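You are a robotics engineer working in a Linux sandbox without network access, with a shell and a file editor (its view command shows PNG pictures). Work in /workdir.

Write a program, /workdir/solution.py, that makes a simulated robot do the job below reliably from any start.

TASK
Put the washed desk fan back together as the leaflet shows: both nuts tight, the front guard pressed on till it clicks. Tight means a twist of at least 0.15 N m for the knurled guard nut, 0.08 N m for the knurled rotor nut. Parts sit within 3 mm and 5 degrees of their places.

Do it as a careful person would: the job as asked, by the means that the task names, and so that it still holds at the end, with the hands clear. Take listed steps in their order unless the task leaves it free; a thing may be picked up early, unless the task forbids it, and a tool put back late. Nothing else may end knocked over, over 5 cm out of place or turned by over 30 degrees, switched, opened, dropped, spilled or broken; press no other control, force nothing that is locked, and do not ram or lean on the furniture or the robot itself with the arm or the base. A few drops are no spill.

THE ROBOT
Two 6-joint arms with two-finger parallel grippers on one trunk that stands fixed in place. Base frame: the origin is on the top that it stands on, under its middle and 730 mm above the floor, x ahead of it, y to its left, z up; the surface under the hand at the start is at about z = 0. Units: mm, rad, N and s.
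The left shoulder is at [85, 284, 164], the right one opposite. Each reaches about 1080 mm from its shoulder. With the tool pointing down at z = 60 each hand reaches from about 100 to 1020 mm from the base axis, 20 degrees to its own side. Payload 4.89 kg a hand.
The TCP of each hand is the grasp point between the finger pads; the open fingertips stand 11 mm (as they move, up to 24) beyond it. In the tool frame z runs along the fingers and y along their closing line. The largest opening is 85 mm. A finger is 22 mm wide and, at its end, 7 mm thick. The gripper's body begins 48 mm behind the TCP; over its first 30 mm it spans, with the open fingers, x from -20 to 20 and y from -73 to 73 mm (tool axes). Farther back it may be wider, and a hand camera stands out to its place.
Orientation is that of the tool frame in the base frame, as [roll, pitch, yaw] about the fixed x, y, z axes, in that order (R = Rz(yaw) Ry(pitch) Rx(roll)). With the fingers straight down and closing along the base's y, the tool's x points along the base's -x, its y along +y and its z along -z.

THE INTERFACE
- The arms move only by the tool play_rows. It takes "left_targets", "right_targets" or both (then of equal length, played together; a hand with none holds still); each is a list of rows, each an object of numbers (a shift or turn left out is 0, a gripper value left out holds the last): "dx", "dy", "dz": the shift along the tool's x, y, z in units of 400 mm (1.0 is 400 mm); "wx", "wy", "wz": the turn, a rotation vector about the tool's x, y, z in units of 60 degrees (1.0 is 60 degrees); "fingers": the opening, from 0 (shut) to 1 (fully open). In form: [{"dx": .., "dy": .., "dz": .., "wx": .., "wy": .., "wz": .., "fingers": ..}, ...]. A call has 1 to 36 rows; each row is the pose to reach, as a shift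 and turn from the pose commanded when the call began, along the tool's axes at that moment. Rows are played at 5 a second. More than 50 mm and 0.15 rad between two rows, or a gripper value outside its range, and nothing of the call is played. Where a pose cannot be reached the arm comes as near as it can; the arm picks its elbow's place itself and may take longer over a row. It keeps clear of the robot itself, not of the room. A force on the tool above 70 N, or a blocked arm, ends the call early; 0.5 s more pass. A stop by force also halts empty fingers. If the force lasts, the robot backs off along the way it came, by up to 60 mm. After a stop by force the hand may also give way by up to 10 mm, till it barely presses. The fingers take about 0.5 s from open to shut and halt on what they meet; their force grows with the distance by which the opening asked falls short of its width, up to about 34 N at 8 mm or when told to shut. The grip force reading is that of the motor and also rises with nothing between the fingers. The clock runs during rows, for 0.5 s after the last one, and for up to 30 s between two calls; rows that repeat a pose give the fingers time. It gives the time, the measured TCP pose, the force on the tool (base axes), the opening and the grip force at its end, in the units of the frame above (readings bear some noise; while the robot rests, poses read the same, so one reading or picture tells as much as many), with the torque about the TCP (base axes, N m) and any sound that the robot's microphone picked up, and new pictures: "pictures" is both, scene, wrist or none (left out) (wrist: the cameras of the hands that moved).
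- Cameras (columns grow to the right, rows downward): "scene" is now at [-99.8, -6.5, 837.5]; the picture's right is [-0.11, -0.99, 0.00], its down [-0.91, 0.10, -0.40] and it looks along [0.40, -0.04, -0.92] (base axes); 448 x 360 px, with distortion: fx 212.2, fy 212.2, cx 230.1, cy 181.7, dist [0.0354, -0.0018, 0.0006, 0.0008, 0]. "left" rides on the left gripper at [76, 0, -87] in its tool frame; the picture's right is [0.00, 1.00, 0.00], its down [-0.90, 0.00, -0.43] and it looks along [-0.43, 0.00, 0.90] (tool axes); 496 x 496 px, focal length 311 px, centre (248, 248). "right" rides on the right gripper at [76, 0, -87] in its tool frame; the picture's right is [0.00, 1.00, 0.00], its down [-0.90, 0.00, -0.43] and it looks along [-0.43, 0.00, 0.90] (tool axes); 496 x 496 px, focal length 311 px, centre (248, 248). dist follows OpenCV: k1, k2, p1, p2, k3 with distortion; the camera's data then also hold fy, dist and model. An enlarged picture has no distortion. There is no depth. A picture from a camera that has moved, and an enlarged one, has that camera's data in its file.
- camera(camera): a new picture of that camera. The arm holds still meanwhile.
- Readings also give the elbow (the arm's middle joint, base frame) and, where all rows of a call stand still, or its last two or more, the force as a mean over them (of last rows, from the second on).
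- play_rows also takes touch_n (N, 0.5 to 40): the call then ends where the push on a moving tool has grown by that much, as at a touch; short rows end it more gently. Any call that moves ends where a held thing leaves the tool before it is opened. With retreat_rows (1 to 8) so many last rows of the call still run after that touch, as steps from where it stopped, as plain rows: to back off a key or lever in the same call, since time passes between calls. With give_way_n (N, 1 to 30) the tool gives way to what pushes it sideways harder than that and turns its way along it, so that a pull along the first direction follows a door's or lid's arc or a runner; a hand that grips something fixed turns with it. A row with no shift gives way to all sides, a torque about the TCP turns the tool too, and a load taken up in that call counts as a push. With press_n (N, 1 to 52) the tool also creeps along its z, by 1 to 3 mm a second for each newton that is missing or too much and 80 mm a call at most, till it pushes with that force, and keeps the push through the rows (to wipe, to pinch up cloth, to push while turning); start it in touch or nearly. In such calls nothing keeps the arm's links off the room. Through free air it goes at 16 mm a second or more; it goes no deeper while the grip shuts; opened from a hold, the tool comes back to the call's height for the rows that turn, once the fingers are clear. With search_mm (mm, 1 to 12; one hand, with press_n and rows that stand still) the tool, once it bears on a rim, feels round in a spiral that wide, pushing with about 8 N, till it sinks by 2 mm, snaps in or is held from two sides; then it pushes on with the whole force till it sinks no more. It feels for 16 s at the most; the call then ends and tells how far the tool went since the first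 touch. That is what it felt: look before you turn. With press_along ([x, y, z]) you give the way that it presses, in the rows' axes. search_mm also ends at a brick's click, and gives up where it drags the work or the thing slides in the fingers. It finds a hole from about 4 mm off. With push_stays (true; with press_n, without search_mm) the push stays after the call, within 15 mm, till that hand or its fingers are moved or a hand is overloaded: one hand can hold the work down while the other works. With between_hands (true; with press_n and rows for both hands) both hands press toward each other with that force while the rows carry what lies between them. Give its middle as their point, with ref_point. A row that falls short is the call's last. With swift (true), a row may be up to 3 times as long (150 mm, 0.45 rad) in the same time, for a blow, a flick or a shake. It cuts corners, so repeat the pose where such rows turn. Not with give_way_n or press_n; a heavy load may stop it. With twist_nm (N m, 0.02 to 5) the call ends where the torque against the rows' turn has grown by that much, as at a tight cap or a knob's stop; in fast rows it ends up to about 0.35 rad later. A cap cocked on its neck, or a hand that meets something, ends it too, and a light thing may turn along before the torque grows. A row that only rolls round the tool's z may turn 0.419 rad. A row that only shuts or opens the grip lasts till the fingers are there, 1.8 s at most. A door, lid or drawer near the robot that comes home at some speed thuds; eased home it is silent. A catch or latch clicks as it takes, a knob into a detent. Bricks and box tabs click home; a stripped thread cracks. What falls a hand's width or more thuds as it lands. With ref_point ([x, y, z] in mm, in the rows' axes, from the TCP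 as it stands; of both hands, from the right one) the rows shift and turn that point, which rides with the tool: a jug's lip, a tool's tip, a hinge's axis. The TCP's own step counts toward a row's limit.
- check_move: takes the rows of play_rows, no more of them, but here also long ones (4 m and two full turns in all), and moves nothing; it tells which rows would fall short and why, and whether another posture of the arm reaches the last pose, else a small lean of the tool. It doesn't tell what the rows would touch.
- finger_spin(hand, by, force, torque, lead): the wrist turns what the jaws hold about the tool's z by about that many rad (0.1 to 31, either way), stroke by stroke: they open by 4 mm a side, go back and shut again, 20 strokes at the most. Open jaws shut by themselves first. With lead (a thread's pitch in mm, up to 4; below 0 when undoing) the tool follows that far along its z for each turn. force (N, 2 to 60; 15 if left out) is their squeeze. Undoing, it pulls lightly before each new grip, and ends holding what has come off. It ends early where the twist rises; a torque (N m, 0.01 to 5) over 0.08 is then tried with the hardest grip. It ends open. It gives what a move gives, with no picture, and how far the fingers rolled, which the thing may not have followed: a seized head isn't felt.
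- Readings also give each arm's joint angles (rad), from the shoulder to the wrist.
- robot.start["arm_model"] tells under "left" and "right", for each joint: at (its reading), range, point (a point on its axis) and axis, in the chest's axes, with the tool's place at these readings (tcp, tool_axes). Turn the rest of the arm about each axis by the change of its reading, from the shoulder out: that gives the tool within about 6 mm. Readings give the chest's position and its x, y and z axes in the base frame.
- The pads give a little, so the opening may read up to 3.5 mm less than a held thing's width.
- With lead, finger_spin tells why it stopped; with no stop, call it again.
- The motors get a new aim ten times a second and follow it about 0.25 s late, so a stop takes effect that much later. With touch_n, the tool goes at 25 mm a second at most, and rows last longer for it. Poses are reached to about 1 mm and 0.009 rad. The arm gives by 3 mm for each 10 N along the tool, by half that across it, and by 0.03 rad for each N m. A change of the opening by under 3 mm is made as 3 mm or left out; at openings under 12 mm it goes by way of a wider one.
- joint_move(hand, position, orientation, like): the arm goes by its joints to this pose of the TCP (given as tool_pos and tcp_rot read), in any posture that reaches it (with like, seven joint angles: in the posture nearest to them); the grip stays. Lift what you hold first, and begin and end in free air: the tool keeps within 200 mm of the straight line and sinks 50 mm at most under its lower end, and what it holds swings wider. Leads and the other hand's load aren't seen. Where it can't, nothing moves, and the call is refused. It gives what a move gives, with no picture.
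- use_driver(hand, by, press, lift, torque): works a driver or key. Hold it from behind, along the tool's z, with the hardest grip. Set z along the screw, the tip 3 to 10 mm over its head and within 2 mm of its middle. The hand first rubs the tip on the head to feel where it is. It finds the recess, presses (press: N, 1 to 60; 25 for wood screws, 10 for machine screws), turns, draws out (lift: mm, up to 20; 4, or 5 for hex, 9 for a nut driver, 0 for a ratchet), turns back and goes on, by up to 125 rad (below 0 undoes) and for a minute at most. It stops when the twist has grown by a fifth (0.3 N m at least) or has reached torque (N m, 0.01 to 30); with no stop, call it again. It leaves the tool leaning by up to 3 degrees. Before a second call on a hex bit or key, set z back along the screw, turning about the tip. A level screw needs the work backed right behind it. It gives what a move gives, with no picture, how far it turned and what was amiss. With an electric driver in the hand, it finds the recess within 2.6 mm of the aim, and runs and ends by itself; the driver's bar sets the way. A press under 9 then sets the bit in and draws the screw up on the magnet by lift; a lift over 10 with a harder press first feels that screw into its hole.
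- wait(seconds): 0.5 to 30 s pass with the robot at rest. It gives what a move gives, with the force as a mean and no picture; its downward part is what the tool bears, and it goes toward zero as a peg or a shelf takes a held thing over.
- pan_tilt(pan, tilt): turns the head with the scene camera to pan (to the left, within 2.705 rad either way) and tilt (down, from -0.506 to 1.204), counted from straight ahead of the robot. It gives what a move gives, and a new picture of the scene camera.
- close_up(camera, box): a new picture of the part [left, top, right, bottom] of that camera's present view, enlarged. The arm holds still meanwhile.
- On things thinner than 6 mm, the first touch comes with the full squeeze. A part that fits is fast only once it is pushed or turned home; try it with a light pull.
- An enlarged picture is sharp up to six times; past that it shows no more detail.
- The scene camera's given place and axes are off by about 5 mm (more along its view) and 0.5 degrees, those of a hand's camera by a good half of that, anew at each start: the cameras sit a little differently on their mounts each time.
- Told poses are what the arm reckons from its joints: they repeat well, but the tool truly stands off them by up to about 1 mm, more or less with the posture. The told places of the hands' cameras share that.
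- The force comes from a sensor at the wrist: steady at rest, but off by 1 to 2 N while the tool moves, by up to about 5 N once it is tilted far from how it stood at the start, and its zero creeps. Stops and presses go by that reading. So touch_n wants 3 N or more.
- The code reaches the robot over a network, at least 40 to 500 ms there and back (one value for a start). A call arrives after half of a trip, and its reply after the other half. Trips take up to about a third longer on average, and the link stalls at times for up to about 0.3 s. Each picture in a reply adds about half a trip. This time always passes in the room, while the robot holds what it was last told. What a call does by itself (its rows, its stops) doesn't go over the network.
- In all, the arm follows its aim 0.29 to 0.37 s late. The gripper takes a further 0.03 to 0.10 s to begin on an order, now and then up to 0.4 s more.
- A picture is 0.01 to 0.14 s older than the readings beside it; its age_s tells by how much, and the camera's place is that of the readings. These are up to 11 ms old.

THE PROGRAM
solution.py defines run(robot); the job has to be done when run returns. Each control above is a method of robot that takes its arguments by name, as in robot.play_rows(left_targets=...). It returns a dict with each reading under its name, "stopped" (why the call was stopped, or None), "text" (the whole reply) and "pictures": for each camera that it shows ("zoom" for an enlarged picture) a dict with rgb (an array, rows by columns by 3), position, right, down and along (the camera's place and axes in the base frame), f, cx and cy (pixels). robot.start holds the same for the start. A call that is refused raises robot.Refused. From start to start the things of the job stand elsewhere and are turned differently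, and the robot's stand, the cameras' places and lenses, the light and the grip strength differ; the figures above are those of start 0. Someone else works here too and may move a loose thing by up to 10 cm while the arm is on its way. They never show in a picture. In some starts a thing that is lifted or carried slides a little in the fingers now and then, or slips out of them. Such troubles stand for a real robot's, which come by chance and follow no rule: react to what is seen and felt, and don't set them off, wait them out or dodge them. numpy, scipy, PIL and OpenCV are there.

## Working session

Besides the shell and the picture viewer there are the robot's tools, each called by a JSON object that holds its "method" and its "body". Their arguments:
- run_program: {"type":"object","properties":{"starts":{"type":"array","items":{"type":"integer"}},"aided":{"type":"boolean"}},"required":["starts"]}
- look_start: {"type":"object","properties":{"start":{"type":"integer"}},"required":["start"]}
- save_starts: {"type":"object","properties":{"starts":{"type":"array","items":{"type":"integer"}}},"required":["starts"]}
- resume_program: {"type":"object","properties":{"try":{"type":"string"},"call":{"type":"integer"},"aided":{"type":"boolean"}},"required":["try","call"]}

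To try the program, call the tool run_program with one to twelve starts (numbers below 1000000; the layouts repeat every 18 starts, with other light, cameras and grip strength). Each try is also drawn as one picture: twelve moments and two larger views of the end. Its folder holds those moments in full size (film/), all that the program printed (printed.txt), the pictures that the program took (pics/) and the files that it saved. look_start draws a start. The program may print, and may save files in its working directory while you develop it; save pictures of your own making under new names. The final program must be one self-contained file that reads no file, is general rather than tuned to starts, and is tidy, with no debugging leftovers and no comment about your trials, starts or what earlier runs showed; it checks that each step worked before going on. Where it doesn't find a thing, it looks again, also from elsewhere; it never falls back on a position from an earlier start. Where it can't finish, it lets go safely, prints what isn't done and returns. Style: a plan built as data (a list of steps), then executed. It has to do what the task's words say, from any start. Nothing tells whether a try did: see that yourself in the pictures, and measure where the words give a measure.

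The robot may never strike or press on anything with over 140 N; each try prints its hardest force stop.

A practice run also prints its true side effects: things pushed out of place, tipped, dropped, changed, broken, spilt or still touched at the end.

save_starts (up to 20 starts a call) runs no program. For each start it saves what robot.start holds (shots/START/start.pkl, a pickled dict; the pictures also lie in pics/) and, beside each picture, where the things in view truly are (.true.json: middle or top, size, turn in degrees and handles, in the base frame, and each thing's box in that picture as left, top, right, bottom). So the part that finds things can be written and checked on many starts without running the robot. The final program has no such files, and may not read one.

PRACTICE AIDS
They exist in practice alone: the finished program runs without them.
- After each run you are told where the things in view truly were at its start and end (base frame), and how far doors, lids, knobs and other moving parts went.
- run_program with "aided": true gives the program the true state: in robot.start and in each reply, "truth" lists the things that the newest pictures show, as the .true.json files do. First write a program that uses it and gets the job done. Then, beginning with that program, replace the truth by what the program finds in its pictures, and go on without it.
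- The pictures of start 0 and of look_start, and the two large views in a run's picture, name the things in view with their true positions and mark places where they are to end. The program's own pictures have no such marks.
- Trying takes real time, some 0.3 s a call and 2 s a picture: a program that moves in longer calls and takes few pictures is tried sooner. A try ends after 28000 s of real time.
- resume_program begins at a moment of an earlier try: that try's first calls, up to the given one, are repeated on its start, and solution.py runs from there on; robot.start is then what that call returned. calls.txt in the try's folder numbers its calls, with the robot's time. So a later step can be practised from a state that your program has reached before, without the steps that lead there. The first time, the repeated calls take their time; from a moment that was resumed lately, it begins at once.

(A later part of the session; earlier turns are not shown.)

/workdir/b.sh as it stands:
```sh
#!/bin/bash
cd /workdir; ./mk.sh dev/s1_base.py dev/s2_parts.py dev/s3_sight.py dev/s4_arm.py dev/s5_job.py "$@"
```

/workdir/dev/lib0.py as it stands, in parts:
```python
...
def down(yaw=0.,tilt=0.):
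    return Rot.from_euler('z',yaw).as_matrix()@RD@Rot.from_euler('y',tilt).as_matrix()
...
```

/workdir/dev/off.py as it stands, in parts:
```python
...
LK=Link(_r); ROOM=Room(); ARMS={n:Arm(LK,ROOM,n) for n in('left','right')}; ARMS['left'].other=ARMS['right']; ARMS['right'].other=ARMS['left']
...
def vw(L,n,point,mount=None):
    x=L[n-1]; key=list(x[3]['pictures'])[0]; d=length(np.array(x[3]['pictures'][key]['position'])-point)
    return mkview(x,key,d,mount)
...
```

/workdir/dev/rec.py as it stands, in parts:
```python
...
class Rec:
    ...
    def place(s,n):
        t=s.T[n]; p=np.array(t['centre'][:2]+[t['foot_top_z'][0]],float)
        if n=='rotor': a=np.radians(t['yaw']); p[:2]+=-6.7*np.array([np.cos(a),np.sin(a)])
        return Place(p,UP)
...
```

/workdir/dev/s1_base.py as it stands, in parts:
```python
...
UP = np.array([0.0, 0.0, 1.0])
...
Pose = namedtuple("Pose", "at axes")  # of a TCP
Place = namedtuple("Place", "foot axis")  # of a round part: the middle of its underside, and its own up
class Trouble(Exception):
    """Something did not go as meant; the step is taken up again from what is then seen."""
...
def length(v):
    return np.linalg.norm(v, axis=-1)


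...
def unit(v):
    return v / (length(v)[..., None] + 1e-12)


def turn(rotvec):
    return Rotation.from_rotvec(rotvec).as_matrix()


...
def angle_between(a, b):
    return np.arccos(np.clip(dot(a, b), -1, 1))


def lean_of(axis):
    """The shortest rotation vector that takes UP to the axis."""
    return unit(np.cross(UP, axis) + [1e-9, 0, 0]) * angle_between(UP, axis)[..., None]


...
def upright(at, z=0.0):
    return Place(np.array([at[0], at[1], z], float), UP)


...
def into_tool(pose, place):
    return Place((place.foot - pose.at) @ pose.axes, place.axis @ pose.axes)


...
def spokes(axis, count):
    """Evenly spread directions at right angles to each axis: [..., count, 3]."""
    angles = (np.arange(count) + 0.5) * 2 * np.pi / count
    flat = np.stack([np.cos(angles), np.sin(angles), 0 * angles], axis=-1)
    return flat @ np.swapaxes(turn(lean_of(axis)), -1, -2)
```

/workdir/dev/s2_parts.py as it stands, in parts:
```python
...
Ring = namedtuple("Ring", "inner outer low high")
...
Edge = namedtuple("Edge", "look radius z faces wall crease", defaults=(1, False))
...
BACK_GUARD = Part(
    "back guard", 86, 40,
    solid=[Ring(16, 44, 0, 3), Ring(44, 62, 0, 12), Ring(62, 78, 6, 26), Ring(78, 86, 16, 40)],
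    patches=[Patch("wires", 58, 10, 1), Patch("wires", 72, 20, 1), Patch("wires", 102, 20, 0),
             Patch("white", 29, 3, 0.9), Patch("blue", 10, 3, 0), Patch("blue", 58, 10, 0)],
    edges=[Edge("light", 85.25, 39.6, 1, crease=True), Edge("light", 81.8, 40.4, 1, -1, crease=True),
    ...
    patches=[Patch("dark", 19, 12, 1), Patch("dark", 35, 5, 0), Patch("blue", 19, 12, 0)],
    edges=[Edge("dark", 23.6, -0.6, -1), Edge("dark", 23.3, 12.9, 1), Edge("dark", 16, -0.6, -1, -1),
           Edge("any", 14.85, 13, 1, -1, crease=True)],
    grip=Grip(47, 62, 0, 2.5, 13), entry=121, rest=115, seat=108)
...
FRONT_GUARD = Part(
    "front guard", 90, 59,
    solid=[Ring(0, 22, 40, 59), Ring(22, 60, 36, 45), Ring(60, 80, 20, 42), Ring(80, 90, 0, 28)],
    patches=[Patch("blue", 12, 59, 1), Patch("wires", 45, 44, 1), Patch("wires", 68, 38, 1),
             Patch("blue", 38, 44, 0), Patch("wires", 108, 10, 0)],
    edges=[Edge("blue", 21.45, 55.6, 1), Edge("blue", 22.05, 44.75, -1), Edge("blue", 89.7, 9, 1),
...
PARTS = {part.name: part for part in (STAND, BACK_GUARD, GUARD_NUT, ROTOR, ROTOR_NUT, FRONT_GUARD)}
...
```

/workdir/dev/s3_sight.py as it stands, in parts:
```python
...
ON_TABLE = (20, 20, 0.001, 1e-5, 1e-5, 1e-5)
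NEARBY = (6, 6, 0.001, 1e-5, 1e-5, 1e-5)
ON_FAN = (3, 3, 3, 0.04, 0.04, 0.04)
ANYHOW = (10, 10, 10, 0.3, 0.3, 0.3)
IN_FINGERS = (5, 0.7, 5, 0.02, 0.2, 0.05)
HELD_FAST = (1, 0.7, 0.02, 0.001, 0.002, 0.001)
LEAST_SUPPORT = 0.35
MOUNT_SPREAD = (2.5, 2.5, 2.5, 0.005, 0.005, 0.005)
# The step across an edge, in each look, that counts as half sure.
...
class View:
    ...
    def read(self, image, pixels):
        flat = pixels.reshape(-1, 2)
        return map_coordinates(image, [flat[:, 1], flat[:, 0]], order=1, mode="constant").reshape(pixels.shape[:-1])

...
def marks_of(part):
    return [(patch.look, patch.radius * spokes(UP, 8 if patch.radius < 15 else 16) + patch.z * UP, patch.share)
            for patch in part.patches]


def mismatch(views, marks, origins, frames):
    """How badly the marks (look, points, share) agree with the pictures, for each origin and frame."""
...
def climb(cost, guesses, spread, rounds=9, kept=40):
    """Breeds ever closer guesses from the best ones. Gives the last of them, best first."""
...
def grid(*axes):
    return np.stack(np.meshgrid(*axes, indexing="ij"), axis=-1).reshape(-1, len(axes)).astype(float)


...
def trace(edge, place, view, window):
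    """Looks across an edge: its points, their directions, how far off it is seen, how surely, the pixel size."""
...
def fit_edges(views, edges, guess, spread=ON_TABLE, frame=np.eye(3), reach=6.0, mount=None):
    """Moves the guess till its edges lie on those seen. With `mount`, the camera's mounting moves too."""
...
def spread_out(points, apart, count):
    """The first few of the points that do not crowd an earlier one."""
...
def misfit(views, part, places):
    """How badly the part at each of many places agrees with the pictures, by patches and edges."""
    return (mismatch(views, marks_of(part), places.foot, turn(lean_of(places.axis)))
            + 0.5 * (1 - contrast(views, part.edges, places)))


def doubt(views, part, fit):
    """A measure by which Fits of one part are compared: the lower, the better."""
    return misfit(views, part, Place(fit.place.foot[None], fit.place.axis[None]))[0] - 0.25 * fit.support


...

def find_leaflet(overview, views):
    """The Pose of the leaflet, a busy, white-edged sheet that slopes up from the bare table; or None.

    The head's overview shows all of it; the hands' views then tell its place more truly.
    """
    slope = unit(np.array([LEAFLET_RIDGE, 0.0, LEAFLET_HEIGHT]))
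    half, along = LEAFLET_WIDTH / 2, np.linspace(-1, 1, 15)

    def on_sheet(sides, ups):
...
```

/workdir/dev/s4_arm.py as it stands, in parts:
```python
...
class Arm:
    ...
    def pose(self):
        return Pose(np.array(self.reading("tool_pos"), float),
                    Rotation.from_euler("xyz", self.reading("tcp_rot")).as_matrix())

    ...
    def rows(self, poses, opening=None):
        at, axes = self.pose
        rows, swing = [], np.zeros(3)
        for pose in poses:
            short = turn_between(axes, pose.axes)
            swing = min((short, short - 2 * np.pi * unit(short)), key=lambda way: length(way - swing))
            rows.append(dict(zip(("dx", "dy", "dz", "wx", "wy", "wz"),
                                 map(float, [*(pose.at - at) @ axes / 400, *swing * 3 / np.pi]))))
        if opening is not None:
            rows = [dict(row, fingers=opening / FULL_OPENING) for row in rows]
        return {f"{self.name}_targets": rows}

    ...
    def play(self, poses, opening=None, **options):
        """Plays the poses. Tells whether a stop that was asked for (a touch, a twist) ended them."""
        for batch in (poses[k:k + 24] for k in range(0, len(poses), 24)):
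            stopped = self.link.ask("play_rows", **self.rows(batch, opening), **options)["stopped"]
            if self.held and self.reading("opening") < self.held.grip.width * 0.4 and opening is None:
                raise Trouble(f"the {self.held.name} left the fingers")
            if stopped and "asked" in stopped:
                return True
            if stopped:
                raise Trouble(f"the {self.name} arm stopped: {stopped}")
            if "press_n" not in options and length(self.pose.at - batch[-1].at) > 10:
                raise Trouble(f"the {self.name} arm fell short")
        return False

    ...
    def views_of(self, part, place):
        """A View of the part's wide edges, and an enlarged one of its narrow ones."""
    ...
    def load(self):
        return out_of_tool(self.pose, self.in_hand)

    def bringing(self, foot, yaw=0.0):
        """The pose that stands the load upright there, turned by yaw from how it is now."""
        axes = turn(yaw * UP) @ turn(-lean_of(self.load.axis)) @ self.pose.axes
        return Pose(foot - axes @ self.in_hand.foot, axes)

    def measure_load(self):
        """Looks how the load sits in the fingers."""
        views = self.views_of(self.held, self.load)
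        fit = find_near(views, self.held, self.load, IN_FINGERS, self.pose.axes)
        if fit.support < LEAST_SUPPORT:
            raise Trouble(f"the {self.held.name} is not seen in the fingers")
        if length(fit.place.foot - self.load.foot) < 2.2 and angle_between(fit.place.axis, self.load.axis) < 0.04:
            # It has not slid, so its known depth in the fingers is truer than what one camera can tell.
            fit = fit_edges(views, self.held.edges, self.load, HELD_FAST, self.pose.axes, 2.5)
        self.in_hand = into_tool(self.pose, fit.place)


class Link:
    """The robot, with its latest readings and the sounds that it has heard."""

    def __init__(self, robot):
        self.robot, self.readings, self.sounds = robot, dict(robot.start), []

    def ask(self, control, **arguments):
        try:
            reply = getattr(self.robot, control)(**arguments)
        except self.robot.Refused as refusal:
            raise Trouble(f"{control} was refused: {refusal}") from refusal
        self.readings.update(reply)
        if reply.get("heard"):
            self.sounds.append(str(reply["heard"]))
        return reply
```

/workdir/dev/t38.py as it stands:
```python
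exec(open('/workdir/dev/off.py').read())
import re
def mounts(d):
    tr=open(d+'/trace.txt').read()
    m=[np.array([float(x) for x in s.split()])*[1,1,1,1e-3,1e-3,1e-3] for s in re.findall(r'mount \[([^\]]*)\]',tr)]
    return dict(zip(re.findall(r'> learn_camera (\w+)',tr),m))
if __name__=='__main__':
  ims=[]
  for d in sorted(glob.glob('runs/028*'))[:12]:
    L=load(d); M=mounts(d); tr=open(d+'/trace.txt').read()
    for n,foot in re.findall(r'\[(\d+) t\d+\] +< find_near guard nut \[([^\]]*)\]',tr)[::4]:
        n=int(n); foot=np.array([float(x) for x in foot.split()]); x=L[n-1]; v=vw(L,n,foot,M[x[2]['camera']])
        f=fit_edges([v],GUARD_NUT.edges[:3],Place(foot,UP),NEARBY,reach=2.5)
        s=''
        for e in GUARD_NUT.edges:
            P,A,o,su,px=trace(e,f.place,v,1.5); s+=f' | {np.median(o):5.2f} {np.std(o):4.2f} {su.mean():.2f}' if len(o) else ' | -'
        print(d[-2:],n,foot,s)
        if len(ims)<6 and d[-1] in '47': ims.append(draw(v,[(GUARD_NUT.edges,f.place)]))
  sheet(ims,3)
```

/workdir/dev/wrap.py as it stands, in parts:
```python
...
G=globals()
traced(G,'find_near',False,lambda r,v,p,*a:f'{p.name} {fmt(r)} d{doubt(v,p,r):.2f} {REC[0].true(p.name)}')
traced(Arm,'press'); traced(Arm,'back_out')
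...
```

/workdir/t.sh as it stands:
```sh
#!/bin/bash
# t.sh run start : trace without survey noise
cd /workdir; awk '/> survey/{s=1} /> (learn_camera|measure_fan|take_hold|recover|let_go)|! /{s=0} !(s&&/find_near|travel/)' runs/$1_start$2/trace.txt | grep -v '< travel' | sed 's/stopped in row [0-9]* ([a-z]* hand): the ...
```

```bash
cd /workdir; grep -B7 -m1 'not seen in the fingers' runs/030_start44/trace.txt | cut -c1-170; echo 48; grep -B7 -m1 'not seen in the fingers' runs/030_start48/trace.txt | cut -c1-170;  awk '/> attempt guard nut/{p=1} p' runs/030_start48/trace.txt | grep 'near stand' | head -8 | cut -c1-170; echo 50; grep -B9 -m1 'no longer' runs/030_start50/trace.txt | cut -c1-170; ./t.sh 030 50 | grep -B42 -m1 'does not go on' | grep -v measure_load | cut -c1-150
```

```text
[84 t82]    < travel left [313.1  33.5 237.8] lean 0 yaw 15 
[86 t82]    < find_near back guard [291.4 114.1 184.7] 0.9deg s0.68 d0.27 T[292. 114. 185.] tilt 0 yaw -150.0 
[86 t82]   < measure_load in hand [-0.2 83.  50.9] [-0.1  0. ] open 4.3 
[90 t87]    < find_near back guard [291.4 114.8 127.8] 0.5deg s0.82 d0.26 T[292. 115. 127.] tilt 0 yaw -150.0 
[90 t87]   < measure_load in hand [ 0.2 82.7 50.9] [-0.1  0. ] open 4.3 
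[94 t94]   stop stopped in row 12 (left hand): the force on the tool changed by as muc [313.8  34.6 155.7] [-0.5, -1.6, 1.2] yaw -164.7
[96 t94]    < find_near back guard [294.2 115.  108.2] 7.0deg s0.32 d0.52 T[292. 115. 105.] tilt 0 yaw -150.0 
[96 t94]   ! measure_load the back guard is not seen in the fingers
48
[133 t162]    < find_near back guard [355.8  61.7 126.7] 1.5deg s0.71 d0.13 T[355.  62. 125.] tilt 1 yaw -121.0 
[133 t162]   < measure_load in hand [ 2.9 81.9 51.3] [ 0.3 -0.2] open 3.6 
[137 t170]   stop stopped in row 7 (left hand): the force on the tool changed by as much [379.6 -17.  169.1] [-0.2, 0.1, -0.2] yaw -165.0
[139 t170]    < find_near back guard [355.3  61.3 118.5] 1.8deg s0.70 d0.19 T[355.  62. 118.] tilt 0 yaw -121.0 
[139 t170]   < measure_load in hand [ 2.7 82.5 51.3] [ 0.3 -0.2] open 3.6 
[139 t170]   > press left
[144 t176]    < find_near back guard [360.4  62.5 106.5] 10.6deg s0.30 d0.40 T[355.  62. 102.] tilt 2 yaw -121.0 
[144 t176]   ! measure_load the back guard is not seen in the fingers
[232 t289]   < find_near stand [356.   60.4  -0. ] 0.0deg s0.62 d0.35 T[355.  61.   0.] tilt 0 yaw -106.0 
[236 t289]   < find_near stand [356.   60.4  -0. ] 0.0deg s0.63 d0.34 T[355.  61.   0.] tilt 0 yaw -106.0 
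[240 t289]   < find_near stand [353.3  57.6  -0. ] 0.0deg s0.35 d0.37 T[355.  61.   0.] tilt 0 yaw -106.0 
[242 t289]   < find_near stand [ 551.4 -414.3    0. ] 0.0deg s0.29 d0.41 T[355.  61.   0.] tilt 0 yaw -106.0 
[257 t310]   < find_near stand [356.1  60.9   0. ] 0.0deg s0.63 d0.33 T[355.  61.   0.] tilt 0 yaw -106.0 
[261 t310]   < find_near stand [356.1  60.9   0. ] 0.0deg s0.63 d0.33 T[355.  61.   0.] tilt 0 yaw -106.0 
[265 t310]   < find_near stand [356.1  60.9   0. ] 0.0deg s0.63 d0.33 T[355.  61.   0.] tilt 0 yaw -106.0 
[267 t310]   < find_near stand [ 591.8 -385.9    0. ] 0.0deg s0.17 d0.45 T[355.  61.   0.] tilt 0 yaw -106.0 
50
[170 t180]   < find_near rotor nut [328.7 478.7   0. ] 0.0deg s0.95 d-0.14 T[329. 477.   0.] tilt 0 yaw -122.0 
[172 t180]   < find_near front guard [ 184.1 -107.5   -0. ] 0.0deg s0.85 d-0.08 T[ 184. -108.    0.] tilt 0 yaw -72.0 
[172 t180]  > measure_fan left guard nut
[174 t197]   < travel left [290.6 104.2 205. ] lean 0 yaw -120 
[179 t205]   < travel left [290.6 104.2 205. ] lean 0 yaw 52 
[181 t205]   < find_near stand [289.5 104.2   0. ] 0.0deg s0.69 d0.36 T[290. 103.   0.] tilt 0 yaw -84.0 
[181 t205]  > take_hold left guard nut
[184 t214]   < travel left [257.9 436.4  57.3] lean 17 yaw 15 
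[185 t214]   < find_near guard nut [231.9 412.8   0. ] 0.0deg s0.05 d0.87 T[206. 350.   0.] tilt 0 yaw 10.0 
[186 t214]  ! take_hold the guard nut is no longer where it was
[381 t640]   > release right rotor [ 360. -340.    0.] 0.0deg
[383 t642]  > take_hold right rotor
[386 t645]   < find_near rotor [ 358.9 -339.6    0. ] 0.0deg s0.85 d0.27 T[ 358.5 -339.5    0. ] tilt 0 yaw 13.0 
[389 t647]   < find_near rotor [ 358.8 -339.8    0. ] 0.0deg s0.84 d0.28 T[ 358.5 -339.5    0. ] tilt 0 yaw 13.0 
[391 t650]   < find_near rotor [ 358.8 -339.9    0. ] 0.0deg s0.89 d0.28 T[ 358.5 -339.5    0. ] tilt 0 yaw 13.0 
[397 t657]   < find_near rotor [ 358.2 -339.6   35.3] 0.5deg s0.93 d0.29 T[ 358.5 -339.5   35. ] tilt 0 yaw 13.0 
[397 t657]  > put_on right rotor
[397 t657]   > carry right [287.3 105.3 127. ] 187
[399 t661]     stop stopped in row 8 (right hand): the held thing left the tool; the comma [ 396.3 -179.9   75.8] [-0.8, -0.1, -0.2] yaw -156.3
[399 t661]    ! travel the rotor left the fingers
[399 t661]   ! carry the rotor left the fingers
[399 t661]  ! put_on the rotor left the fingers
[399 t661] ! attempt the rotor left the fingers
[399 t661] > let_go 
[405 t668] > attempt rotor
[405 t668]  > survey rotor
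[415 t668]  > measure_fan right rotor
[426 t694]   < find_near stand [287.2 105.1  -0. ] 0.0deg s0.75 d0.47 T[287. 105.   0.] tilt 0 yaw -84.0 
[426 t694]  > take_hold right rotor
[431 t704]   < find_near rotor [ 394.1 -227.5   -0. ] 0.0deg s0.83 d0.32 T[ 394.3 -227.5    0. ] tilt 0 yaw 31.0 
[433 t707]   < find_near rotor [ 394.  -227.7   -0. ] 0.0deg s0.88 d0.32 T[ 394.3 -227.5    0. ] tilt 0 yaw 31.0 
[437 t712]   < find_near rotor [ 394.3 -226.8   34.8] 0.8deg s0.89 d0.29 T[ 394.3 -226.5   35. ] tilt 0 yaw 31.0 
[437 t712]  > put_on right rotor
[437 t712]   > carry right [287.2 105.1 127. ] 187
[440 t718]    < find_near rotor [286.2 104.3 188.4] 0.9deg s0.87 d0.33 T[286.4 104.5 188. ] tilt 0 yaw 76.0 
[443 t722]    < find_near rotor [285.9 105.2 170.7] 0.5deg s0.84 d0.36 T[285.4 105.5 171. ] tilt 0 yaw 76.0 
[447 t732]   stop stopped in row 23 (right hand): the force on the tool changed by as mu [286.9 105.3 167.5] [-0.7, -0.7, 1.7] yaw -165.1
[448 t732]    < find_near rotor [281.1 104.  132.3] 5.5deg s0.77 d0.33 T[286.4 105.5 127. ] tilt 0 yaw 76.0 
[448 t732]   > press right
[451 t738]   stop stopped in row 3 (right hand): the force on the tool changed by as muc [286.5 104.9 167.5] [-0.6, 0.5, 1.0] yaw -165.1
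[452 t738]    < find_near rotor [284.  104.6 129.6] 2.8deg s0.78 d0.34 T[286.4 104.5 127. ] tilt 0 yaw 76.0 
[452 t738]   > press right
[455 t758]   stop stopped in row 3 (right hand): the force on the tool changed by as muc [286.8 105.3 167.4] [-1.2, 1.0, 0.4] yaw -164.8
[456 t758]    < find_near rotor [285.3 105.2 128.5] 2.1deg s0.77 d0.37 T[286.4 105.5 127. ] tilt 0 yaw 76.0 
[457 t760]   stop stopped in row 1 (right hand): the force on the tool changed by as muc [286.6 105.3 169.2] [-0.1, 2.4, -0.4] yaw -164.8
[457 t760]  ! put_on the rotor does not go on
```

```bash
cd /workdir && cat > dev/stats.py <<'E'
import re,sys,glob,numpy as np,collections
S=collections.defaultdict(list)
for f in sum((glob.glob(f'/workdir/runs/{r}*/trace.txt') for r in sys.argv[1:]),[]):
    ctx='';fan=0
    for l in open(f):
        m=re.search(r'\] +> (\w+) ?(.*)',l)
        if m and m[1] in('survey','measure_fan','take_hold','put_on','check','put_down','find_strayed'): ctx=m[1]
        if m and m[1]=='attempt': fan=m[2].strip()
        m=re.search(r'find_near ([a-z ]+) \[([^\]]*)\] ([\d.]+)deg s([\d.]+) d([-\d.]+) T\[([^\]]*)\]',l)
        if m:
            p=np.array(m[2].split(),float); t=np.array(m[6].split(),float); e=np.linalg.norm((p-t)[:2])
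            name=m[1] if m[1]!='stand' else 'fan<'+fan
            S[(ctx,name,e<6)].append((float(m[4]),float(m[5]),e))
for k in sorted(S):
    a=np.array(S[k]); q=lambda c:' '.join(f'{x:5.2f}' for x in np.percentile(a[:,c],[0,10,50,90,100]))
    print(f'{k[0]:11s} {k[1]:16s} {"ok " if k[2] else "BAD"} n{len(a):3d} sup {q(0)} doubt {q(1)} err {np.median(a[:,2]):.1f} {a[:,2].max():.1f}')
E
python3 dev/stats.py 030
```

```text
check       back guard       ok  n  8 sup  0.64  0.65  0.72  0.76  0.78 doubt  0.27  0.29  0.34  0.37  0.39 err 0.6 1.7
check       front guard      ok  n  7 sup  0.74  0.75  0.77  0.78  0.79 doubt  0.05  0.06  0.11  0.13  0.15 err 0.7 1.0
check       guard nut        ok  n  7 sup  0.42  0.44  0.48  0.52  0.53 doubt  0.04  0.05  0.06  0.08  0.08 err 1.1 1.6
check       rotor            ok  n  7 sup  0.73  0.73  0.75  0.77  0.78 doubt  0.25  0.29  0.32  0.33  0.33 err 0.6 1.1
check       rotor nut        ok  n  7 sup  0.91  0.91  0.94  0.94  0.95 doubt -0.16 -0.16 -0.16 -0.15 -0.14 err 0.8 1.2
measure_fan fan<back guard   ok  n  4 sup  0.71  0.71  0.72  0.74  0.74 doubt  0.12  0.12  0.14  0.19  0.21 err 0.9 1.6
measure_fan fan<front guard  ok  n  9 sup  0.88  0.88  0.92  0.93  0.93 doubt  0.15  0.21  0.26  0.37  0.37 err 0.6 1.1
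measure_fan fan<guard nut    ok  n  9 sup  0.68  0.69  0.72  0.76  0.77 doubt  0.30  0.32  0.35  0.37  0.37 err 0.9 1.8
measure_fan fan<rotor        ok  n  9 sup  0.73  0.75  0.76  0.79  0.80 doubt  0.23  0.28  0.42  0.47  0.47 err 0.4 1.4
measure_fan fan<rotor nut    ok  n  7 sup  0.73  0.75  0.80  0.82  0.83 doubt  0.22  0.23  0.27  0.29  0.30 err 0.9 1.5
put_down    back guard       ok  n  2 sup  0.87  0.87  0.88  0.88  0.88 doubt  0.04  0.05  0.07  0.10  0.11 err 0.8 0.9
put_down    guard nut        ok  n  6 sup  0.75  0.76  0.77  0.81  0.85 doubt -0.12 -0.12 -0.10  0.01  0.10 err 0.9 1.3
put_down    rotor            ok  n  3 sup  0.83  0.84  0.86  0.88  0.89 doubt  0.29  0.29  0.30  0.32  0.33 err 2.2 5.2
put_on      back guard       ok  n 31 sup  0.30  0.44  0.68  0.85  0.87 doubt  0.06  0.13  0.26  0.45  0.54 err 0.9 5.4
put_on      front guard      ok  n 21 sup  0.74  0.75  0.77  0.78  0.81 doubt  0.09  0.11  0.14  0.18  0.21 err 0.7 1.5
put_on      guard nut        ok  n 21 sup  0.58  0.61  0.76  0.84  0.89 doubt -0.11 -0.09  0.01  0.10  0.16 err 1.0 1.9
put_on      rotor            ok  n 29 sup  0.77  0.78  0.84  0.87  0.88 doubt  0.25  0.27  0.34  0.40  0.40 err 0.9 5.5
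put_on      rotor nut        ok  n 25 sup  0.86  0.88  0.92  0.94  0.94 doubt -0.15 -0.15 -0.13 -0.10 -0.10 err 1.3 2.1
survey      back guard       ok  n 12 sup  0.45  0.51  0.74  0.95  0.96 doubt -0.13 -0.11  0.03  0.16  0.20 err 1.9 5.9
survey      fan<back guard   BAD n  1 sup  0.54  0.54  0.54  0.54  0.54 doubt  0.13  0.13  0.13  0.13  0.13 err 6.1 6.1
survey      fan<back guard   ok  n 12 sup  0.27  0.48  0.54  0.65  0.67 doubt  0.09  0.10  0.15  0.24  0.26 err 1.7 3.9
survey      fan<front guard  ok  n  9 sup  0.65  0.69  0.74  0.84  0.84 doubt -0.03  0.01  0.08  0.23  0.25 err 0.8 2.1
survey      fan<guard nut    BAD n 53 sup  0.07  0.17  0.27  0.31  0.49 doubt  0.32  0.37  0.45  0.65  0.71 err 504.1 602.6
survey      fan<guard nut    ok  n 59 sup  0.31  0.35  0.63  0.73  0.78 doubt  0.14  0.28  0.35  0.44  0.47 err 1.2 5.0
survey      fan<rotor        BAD n  2 sup  0.19  0.19  0.20  0.21  0.21 doubt  0.43  0.44  0.46  0.48  0.49 err 473.5 489.8
survey      fan<rotor        ok  n 12 sup  0.54  0.60  0.69  0.75  0.80 doubt  0.08  0.09  0.23  0.32  0.32 err 1.5 2.6
survey      fan<rotor nut    ok  n  7 sup  0.62  0.62  0.71  0.80  0.81 doubt  0.05  0.08  0.17  0.27  0.29 err 1.3 2.2
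survey      front guard      BAD n  2 sup  0.54  0.55  0.57  0.59  0.60 doubt  0.00  0.01  0.04  0.08  0.09 err 7.9 9.6
survey      front guard      ok  n 65 sup  0.69  0.76  0.81  0.84  0.94 doubt -0.13 -0.08 -0.05  0.02  0.11 err 0.9 4.5
survey      guard nut        BAD n  5 sup  0.17  0.20  0.34  0.61  0.66 doubt  0.11  0.13  0.41  0.60  0.63 err 233.2 596.2
survey      guard nut        ok  n 39 sup  0.26  0.59  0.62  0.75  0.77 doubt  0.04  0.04  0.12  0.18  0.27 err 1.2 5.2
survey      rotor            BAD n  1 sup  0.77  0.77  0.77  0.77  0.77 doubt  0.16  0.16  0.16  0.16  0.16 err 6.9 6.9
survey      rotor            ok  n 50 sup  0.74  0.77  0.81  0.85  0.88 doubt -0.06 -0.03  0.09  0.18  0.20 err 1.2 4.6
survey      rotor nut        BAD n  1 sup  0.96  0.96  0.96  0.96  0.96 doubt -0.15 -0.15 -0.15 -0.15 -0.15 err 6.4 6.4
survey      rotor nut        ok  n 57 sup  0.94  0.94  0.96  0.97  0.97 doubt -0.15 -0.15 -0.14 -0.14 -0.13 err 1.7 5.0
take_hold   back guard       BAD n  1 sup  0.26  0.26  0.26  0.26  0.26 doubt  0.61  0.61  0.61  0.61  0.61 err 53.8 53.8
take_hold   back guard       ok  n 38 sup  0.82  0.85  0.89  0.93  0.94 doubt -0.06  0.00  0.05  0.10  0.15 err 0.9 1.9
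take_hold   front guard      ok  n 28 sup  0.72  0.73  0.76  0.78  0.80 doubt  0.01  0.02  0.08  0.14  0.20 err 0.6 1.3
take_hold   guard nut        BAD n  1 sup  0.05  0.05  0.05  0.05  0.05 doubt  0.87  0.87  0.87  0.87  0.87 err 67.9 67.9
take_hold   guard nut        ok  n 42 sup  0.51  0.54  0.64  0.85  0.86 doubt -0.12 -0.10  0.07  0.12  0.19 err 0.9 1.7
take_hold   rotor            ok  n 35 sup  0.76  0.79  0.86  0.91  0.93 doubt  0.22  0.27  0.31  0.35  0.37 err 0.5 5.3
take_hold   rotor nut        ok  n 22 sup  0.86  0.87  0.91  0.93  0.94 doubt -0.14 -0.14 -0.12 -0.10 -0.09 err 1.1 1.5
```

```bash
cd /workdir && cp dev/s[1-5]*.py bak/ && python3 - <<'E'
def sub(f,a,b,n=1):
    s=open(f).read(); assert s.count(a)>=1,(f,a); open(f,'w').write(s.replace(a,b,n))
S='dev/s3_sight.py'
s=open(S).read()
a=s.index('def doubt('); b=s.index('def find_leaflet')
s=s[:a]+'''def misfit_of(views, part, fit):
    return misfit(views, part, Place(fit.place.foot[None], fit.place.axis[None]))[0]


def likeliest(views, part, fits):
    return sorted(fits, key=lambda fit: misfit_of(views, part, fit) - 0.25 * fit.support)


def likely_feet(views, part, feet, count):
    """The few of these points at which the part, upright, best agrees with the pictures' colours."""
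    marks = marks_of(part)
    feet = feet[mismatch(views, marks[:1], feet, np.eye(3)) < 0.5]
    errors = mismatch(views, marks, feet, np.eye(3))
    return spread_out(feet[np.argsort(errors)][np.sort(errors) < 0.45], 25, count)


def find_upright(views, part, around=None, within=0):
    """The likeliest Fits of the part standing upright on the table, anywhere or near a point."""
    step = 4 if part.radius < 30 else 6
    if around is None:
        feet = grid(np.arange(-60, 640, step), np.arange(-640, 700, step), [0])
    else:
        feet = grid(*[np.arange(-within, within + 1, step) + value for value in around[:2]], [0])
    fits = []
    for foot in likely_feet(views, part, feet, 3):
        nearby = foot + grid(np.arange(-12, 13, 2), np.arange(-12, 13, 2), [0])
        foot = climb(lambda some: misfit(views, part, Place(some, UP + 0 * some)), nearby, np.array([1, 1, 0]), 3, 5)[0]
        fits.append(fit_edges(views, part.edges, upright(foot), reach=2.5))
    return likeliest(views, part, fits)


def find_near(views, part, guess, spread, frame=np.eye(3)):
    """The Fit of the part where it may have shifted and tilted from the guess by about the spread."""
    pivot = part.patches[0].z

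    def places(changes):
        axes = turn(changes[..., 3:] @ frame.T) @ guess.axis
        return Place(guess.foot + changes[..., :3] @ frame.T + pivot * (guess.axis - axes), axes)

    changes = np.random.default_rng(0).normal(size=(1200, 6)) * spread * np.linspace(0, 2, 1200)[:, None]
    best = climb(lambda some: misfit(views, part, places(some)) + 0.003 * length(some / spread) ** 2,
                 changes, np.array(spread) / 2, 7, 20)[0]
    stayed, moved = (fit_edges(views, part.edges, start, spread, frame, reach)
                     for start, reach in ((guess, 4), (places(best), 2.5)))
    better = (moved.support > stayed.support + 0.04
              and misfit_of(views, part, moved) < misfit_of(views, part, stayed) + 0.02)
    return moved if better else stayed


def postures(part, foot):
    """The ways in which the part may have come to lie after a fall, its lowest point at about the foot."""
    ways = [Place(foot, UP)]
    if part.radius < 30:
        ways.append(Place(foot + part.height * UP, -UP))
        ways += [Place(foot + part.radius * UP - part.height / 2 * axis, axis) for axis in spokes(UP, 6)]
    return ways


'''+s[b:]
s=s.replace("NEARBY = (6, 6, 0.001, 1e-5, 1e-5, 1e-5)","NEARBY = (6, 6, 0.001, 1e-5, 1e-5, 0.3)")
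s=s.replace("ANYHOW = (10, 10, 10, 0.3, 0.3, 0.3)","ANYHOW = (8, 8, 8, 0.35, 0.35, 0.35)")
s=s.replace("LEAST_SUPPORT = 0.35\n","LEAST_SUPPORT, SURE_SUPPORT = 0.33, 0.45\n")
open(S,'w').write(s)

S='dev/s4_arm.py'
s=open(S).read()
a=s.index('    def bringing('); b=s.index('class Link')
s=s[:a]+'''    def bringing(self, foot, yaw=0.0):
        """The pose that stands the load there, turned by yaw: upright, or on its side if held upside down."""
        base, up = self.in_hand
        if up[2] > -0.3:
            middle, up = base + self.held.height / 2 * up, unit(up * up[2] - UP)
            base = middle - self.held.radius * up
        axes = turn(yaw * UP) @ turn(-lean_of(self.pose.axes @ up)) @ self.pose.axes
        return Pose(foot - axes @ base, axes)

    def measure_load(self):
        """Looks how the load sits in the fingers.

        One camera tells depth and tilt poorly, so these are left as they were unless the load has plainly slid.
        """
        part, before, axes = self.held, self.load, self.pose.axes
        views = self.views_of(part, before)
        fit = fit_edges(views, part.edges, before, HELD_FAST, axes, 2.5)
        slid = find_near(views, part, before, IN_FINGERS, axes)
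        if slid.support > fit.support + (0.1 if length(fit.place.foot - before.foot) < 1.2 else -0.03):
            fit = slid
        if fit.support < LEAST_SUPPORT:
            raise Trouble(f"the {part.name} is not seen in the fingers")
        self.in_hand = into_tool(self.pose, fit.place)


'''+s[b:]
open(S,'w').write(s)
S='dev/s2_parts.py'
sub(S,'Edge("dark", 16, -0.6, -1, -1),\n           Edge("any", 14.85, 13, 1, -1, crease=True)]','\n           Edge("any", 14.85, 13, 1, -1, crease=True), Edge("any", 16, -0.6, -1, -1, crease=True)]')
sub(S,'Edge("dark", 23.3, 12.9, 1), \n','Edge("dark", 23.3, 12.9, 1),\n')
sub(S,'''    solid=[Ring(16, 44, 0, 3), Ring(44, 62, 0, 12), Ring(62, 78, 6, 26), Ring(78, 86, 16, 40)],''',
'''    solid=[Ring(16, 44, 0, 3), Ring(44, 53, 0, 6), Ring(53, 62, 0, 11), Ring(62, 70, 6, 17), Ring(70, 78, 10, 26),
           Ring(78, 86, 16, 40)],''')
E
cat > dev/t39.py <<'E'
# replays in-hand tracking on logged runs
exec(open('/workdir/dev/t38.py').read().replace("__name__=='__main__'","False"))
from multiprocessing import Pool
def one(d):
    L=load(d); M=mounts(d); out=[]; prev=None; lines=open(d+'/trace.txt').read().split('\n'); grab=None
    for i,l in enumerate(lines):
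        m=re.match(r'\[(\d+) t\d+\] +> take_hold (\w+) (.*)',l)
        if m: arm=ARMS[m[2]]; part=PARTS[m[3].strip()]; arm.held=part; arm.in_hand=None; arm.mount=M.get(m[2],np.zeros(6)); continue
        m=re.match(r'\[(\d+) t\d+\] +< find_near ([a-z ]+) \[([^\]]*)\] ([\d.]+)deg.* T\[([^\]]*)\] tilt (\d+)',l)
        if not m: continue
        n=int(m[1]); foot=np.array(m[3].split(),float)
        if 'measure_load' not in lines[i+1]: grab=(n,foot); continue
        if arm.in_hand is None:
            x=[x for x in L[grab[0]:n] if x[1]=='play_rows' and x[2][arm.name+'_targets'][0].get('fingers')==0][0]
            LK.readings.update(x[3]); arm.in_hand=into_tool(arm.pose,upright(grab[1]))
        ns=[n-1,n] if part in (BACK_GUARD,FRONT_GUARD) else [n]
        V=[vw(L,k,foot+part.height/2*UP,arm.mount) for k in ns]; arm.views_of=lambda *a:V
        try: arm.measure_load(); ok=''
        except Trouble: ok='LOST'
        t=np.array(m[5].split(),float); e=arm.load.foot-t; tilt=np.degrees(angle_between(arm.load.axis,UP))
        out.append((part.name,d[5:],n,e,tilt,int(m[6]),foot-t,float(m[4]),ok))
    return out
with Pool(2) as P: R=sum(P.map(one,sorted(sum((glob.glob(p) for p in sys.argv[1:]),[]))),[])
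for name in list(PARTS)[1:]:
    A=[r for r in R if r[0]==name]
    print(name,len(A),'rms new',np.sqrt(np.mean([r[3]**2 for r in A],0)),'mean',np.mean([r[3] for r in A],0),'old',np.sqrt(np.mean([r[6]**2 for r in A],0)))
for r in R:
    if r[8] or length(r[3])>2.7 or abs(r[4]-r[5])>2.5: print(r[0],r[1],r[2],r[3].round(1),f'{r[4]:.1f} true {r[5]} old',r[6].round(1),r[7],r[8])
E
sed -i 's/ d{doubt(v,p,r):.2f}/ d{misfit_of(v,p,r):.2f}/' dev/wrap.py; time python3 dev/t39.py 'runs/030*' 'runs/028_start4[45]' 'runs/028_start5[45]'
```

```text
back guard 60 rms new [0.7  0.71 1.52] mean [-0.08  0.25  0.8 ] old [1.03 0.61 1.56]
guard nut 69 rms new [0.56 0.75 0.65] mean [-0.14  0.44  0.2 ] old [0.67 0.77 0.98]
rotor 66 rms new [0.73 0.5  2.6 ] mean [ 0.02 -0.16  0.88] old [1.52 0.85 2.14]
rotor nut 95 rms new [1.89 0.79 3.53] mean [-0.79  0.62  1.59] old [1.28 0.87 7.62]
front guard 37 rms new [0.63 0.45 0.65] mean [ 0.09 -0.17  0.42] old [0.63 0.49 0.81]
guard nut 028_start44 122 [-0.3  0.3  3.1] 5.0 true 5 old [ 0.3 -0.5  4.4] 0.5 
rotor 028_start44 210 [-1.  -0.9  9.3] 7.3 true 7 old [3.1 1.4 5.5] 2.4 
rotor nut 028_start44 299 [-4.8  1.   9.2] 29.0 true 29 old [-3.2  1.  19.6] 0.4 
rotor nut 028_start44 304 [-4.8  1.1  8.7] 29.4 true 28 old [-2.8  1.  19.8] 1.4 
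rotor nut 028_start44 306 [-5.4  1.7  8. ] 29.3 true 28 old [-2.9  1.4 19.1] 3.4 
rotor nut 028_start44 311 [-4.5  1.5  9.6] 24.5 true 23 old [-1.9  1.1 18.3] 0.8 
rotor nut 028_start44 313 [-4.4  1.3  8.8] 24.6 true 23 old [-1.6  0.9 17.5] 0.9 
rotor nut 028_start44 318 [-4.8  1.2  9.1] 25.6 true 24 old [-1.7  0.7 17.6] 1.2 
rotor nut 028_start44 320 [-4.8  1.   9.3] 25.6 true 24 old [-1.9  0.4 17.9] 0.7 
rotor nut 028_start44 325 [-4.8  1.   9.2] 25.4 true 24 old [-1.5  0.6 17.7] 1.7 
rotor nut 028_start45 327 [-4.5  0.3  8. ] 27.8 true 28 old [-2.9  0.2 19.5] 1.3 
rotor nut 028_start45 332 [-4.2  0.3  7.6] 25.2 true 24 old [-1.7  0.1 17.9] 3.3 
rotor nut 028_start45 334 [-4.3  1.   8.1] 25.4 true 24 old [-1.   0.7 18.5] 6.1 
rotor nut 028_start45 339 [-3.4  0.7  6.5] 21.1 true 20 old [-0.3  0.5 14.6] 1.4 
rotor nut 028_start45 341 [-3.3  0.7  7.3] 21.1 true 20 old [ 0.1  0.3 14.6] 0.8 
rotor nut 028_start45 346 [-3.3  0.2  6.5] 20.5 true 19 old [ 0.9 -0.3 13.6] 3.4 
rotor nut 028_start45 348 [-3.2  0.5  7.2] 21.1 true 19 old [ 0.6 -0.2 13.9] 1.1 
rotor nut 028_start45 353 [-3.4  0.4  6.9] 21.8 true 20 old [ 0.3 -0.2 13.8] 0.3 
rotor nut 028_start45 355 [-3.6  0.4  7.3] 21.9 true 20 old [ 0.4 -0.2 14.1] 0.9 
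rotor nut 028_start45 360 [-3.7  0.3  7. ] 22.6 true 21 old [ 0.  -0.3 14.2] 1.5 
rotor 028_start54 224 [ 1.1 -0.6  2.3] 0.4 true 3 old [ 1.4 -0.8  2.3] 0.6 
rotor 028_start55 274 [-2.5 -0.3 12.5] 8.6 true 9 old [ 1.7 -0.4  9.3] 0.4 
back guard 030_start48 144 [ 0.1 -0.2  4.2] 1.5 true 2 old [5.4 0.5 4.5] 10.6 
back guard 030_start48 206 [ 0.1 -0.1  3.7] 1.7 true 3 old [ 0.  -0.4  4.4] 0.4 
back guard 030_start48 212 [-0.7 -1.1  4.1] 1.6 true 2 old [-0.5 -0.8  3.7] 0.7 
back guard 030_start49 130 [0.2 1.8 3.5] 1.4 true 2 old [0.9 0.2 1.2] 0.5 
back guard 030_start49 134 [-0.1  2.1  3. ] 1.4 true 2 old [0.2 1.3 1.9] 0.9 
back guard 030_start50 87 [-1.2  0.5  2.9] 0.3 true 1 old [-1.2  0.4  2.9] 0.6 
rotor 030_start50 379 [-2.1 -0.2 13.1] 9.3 true 9 old [2.2 0.2 9.2] 0.3 
rotor 030_start50 463 [ 1.6 -0.3  2.9] 2.7 true 3 old [1.1 0.2 3.4] 2.0 
real	0m59.483s
user	1m53.330s
sys	0m0.584s
```

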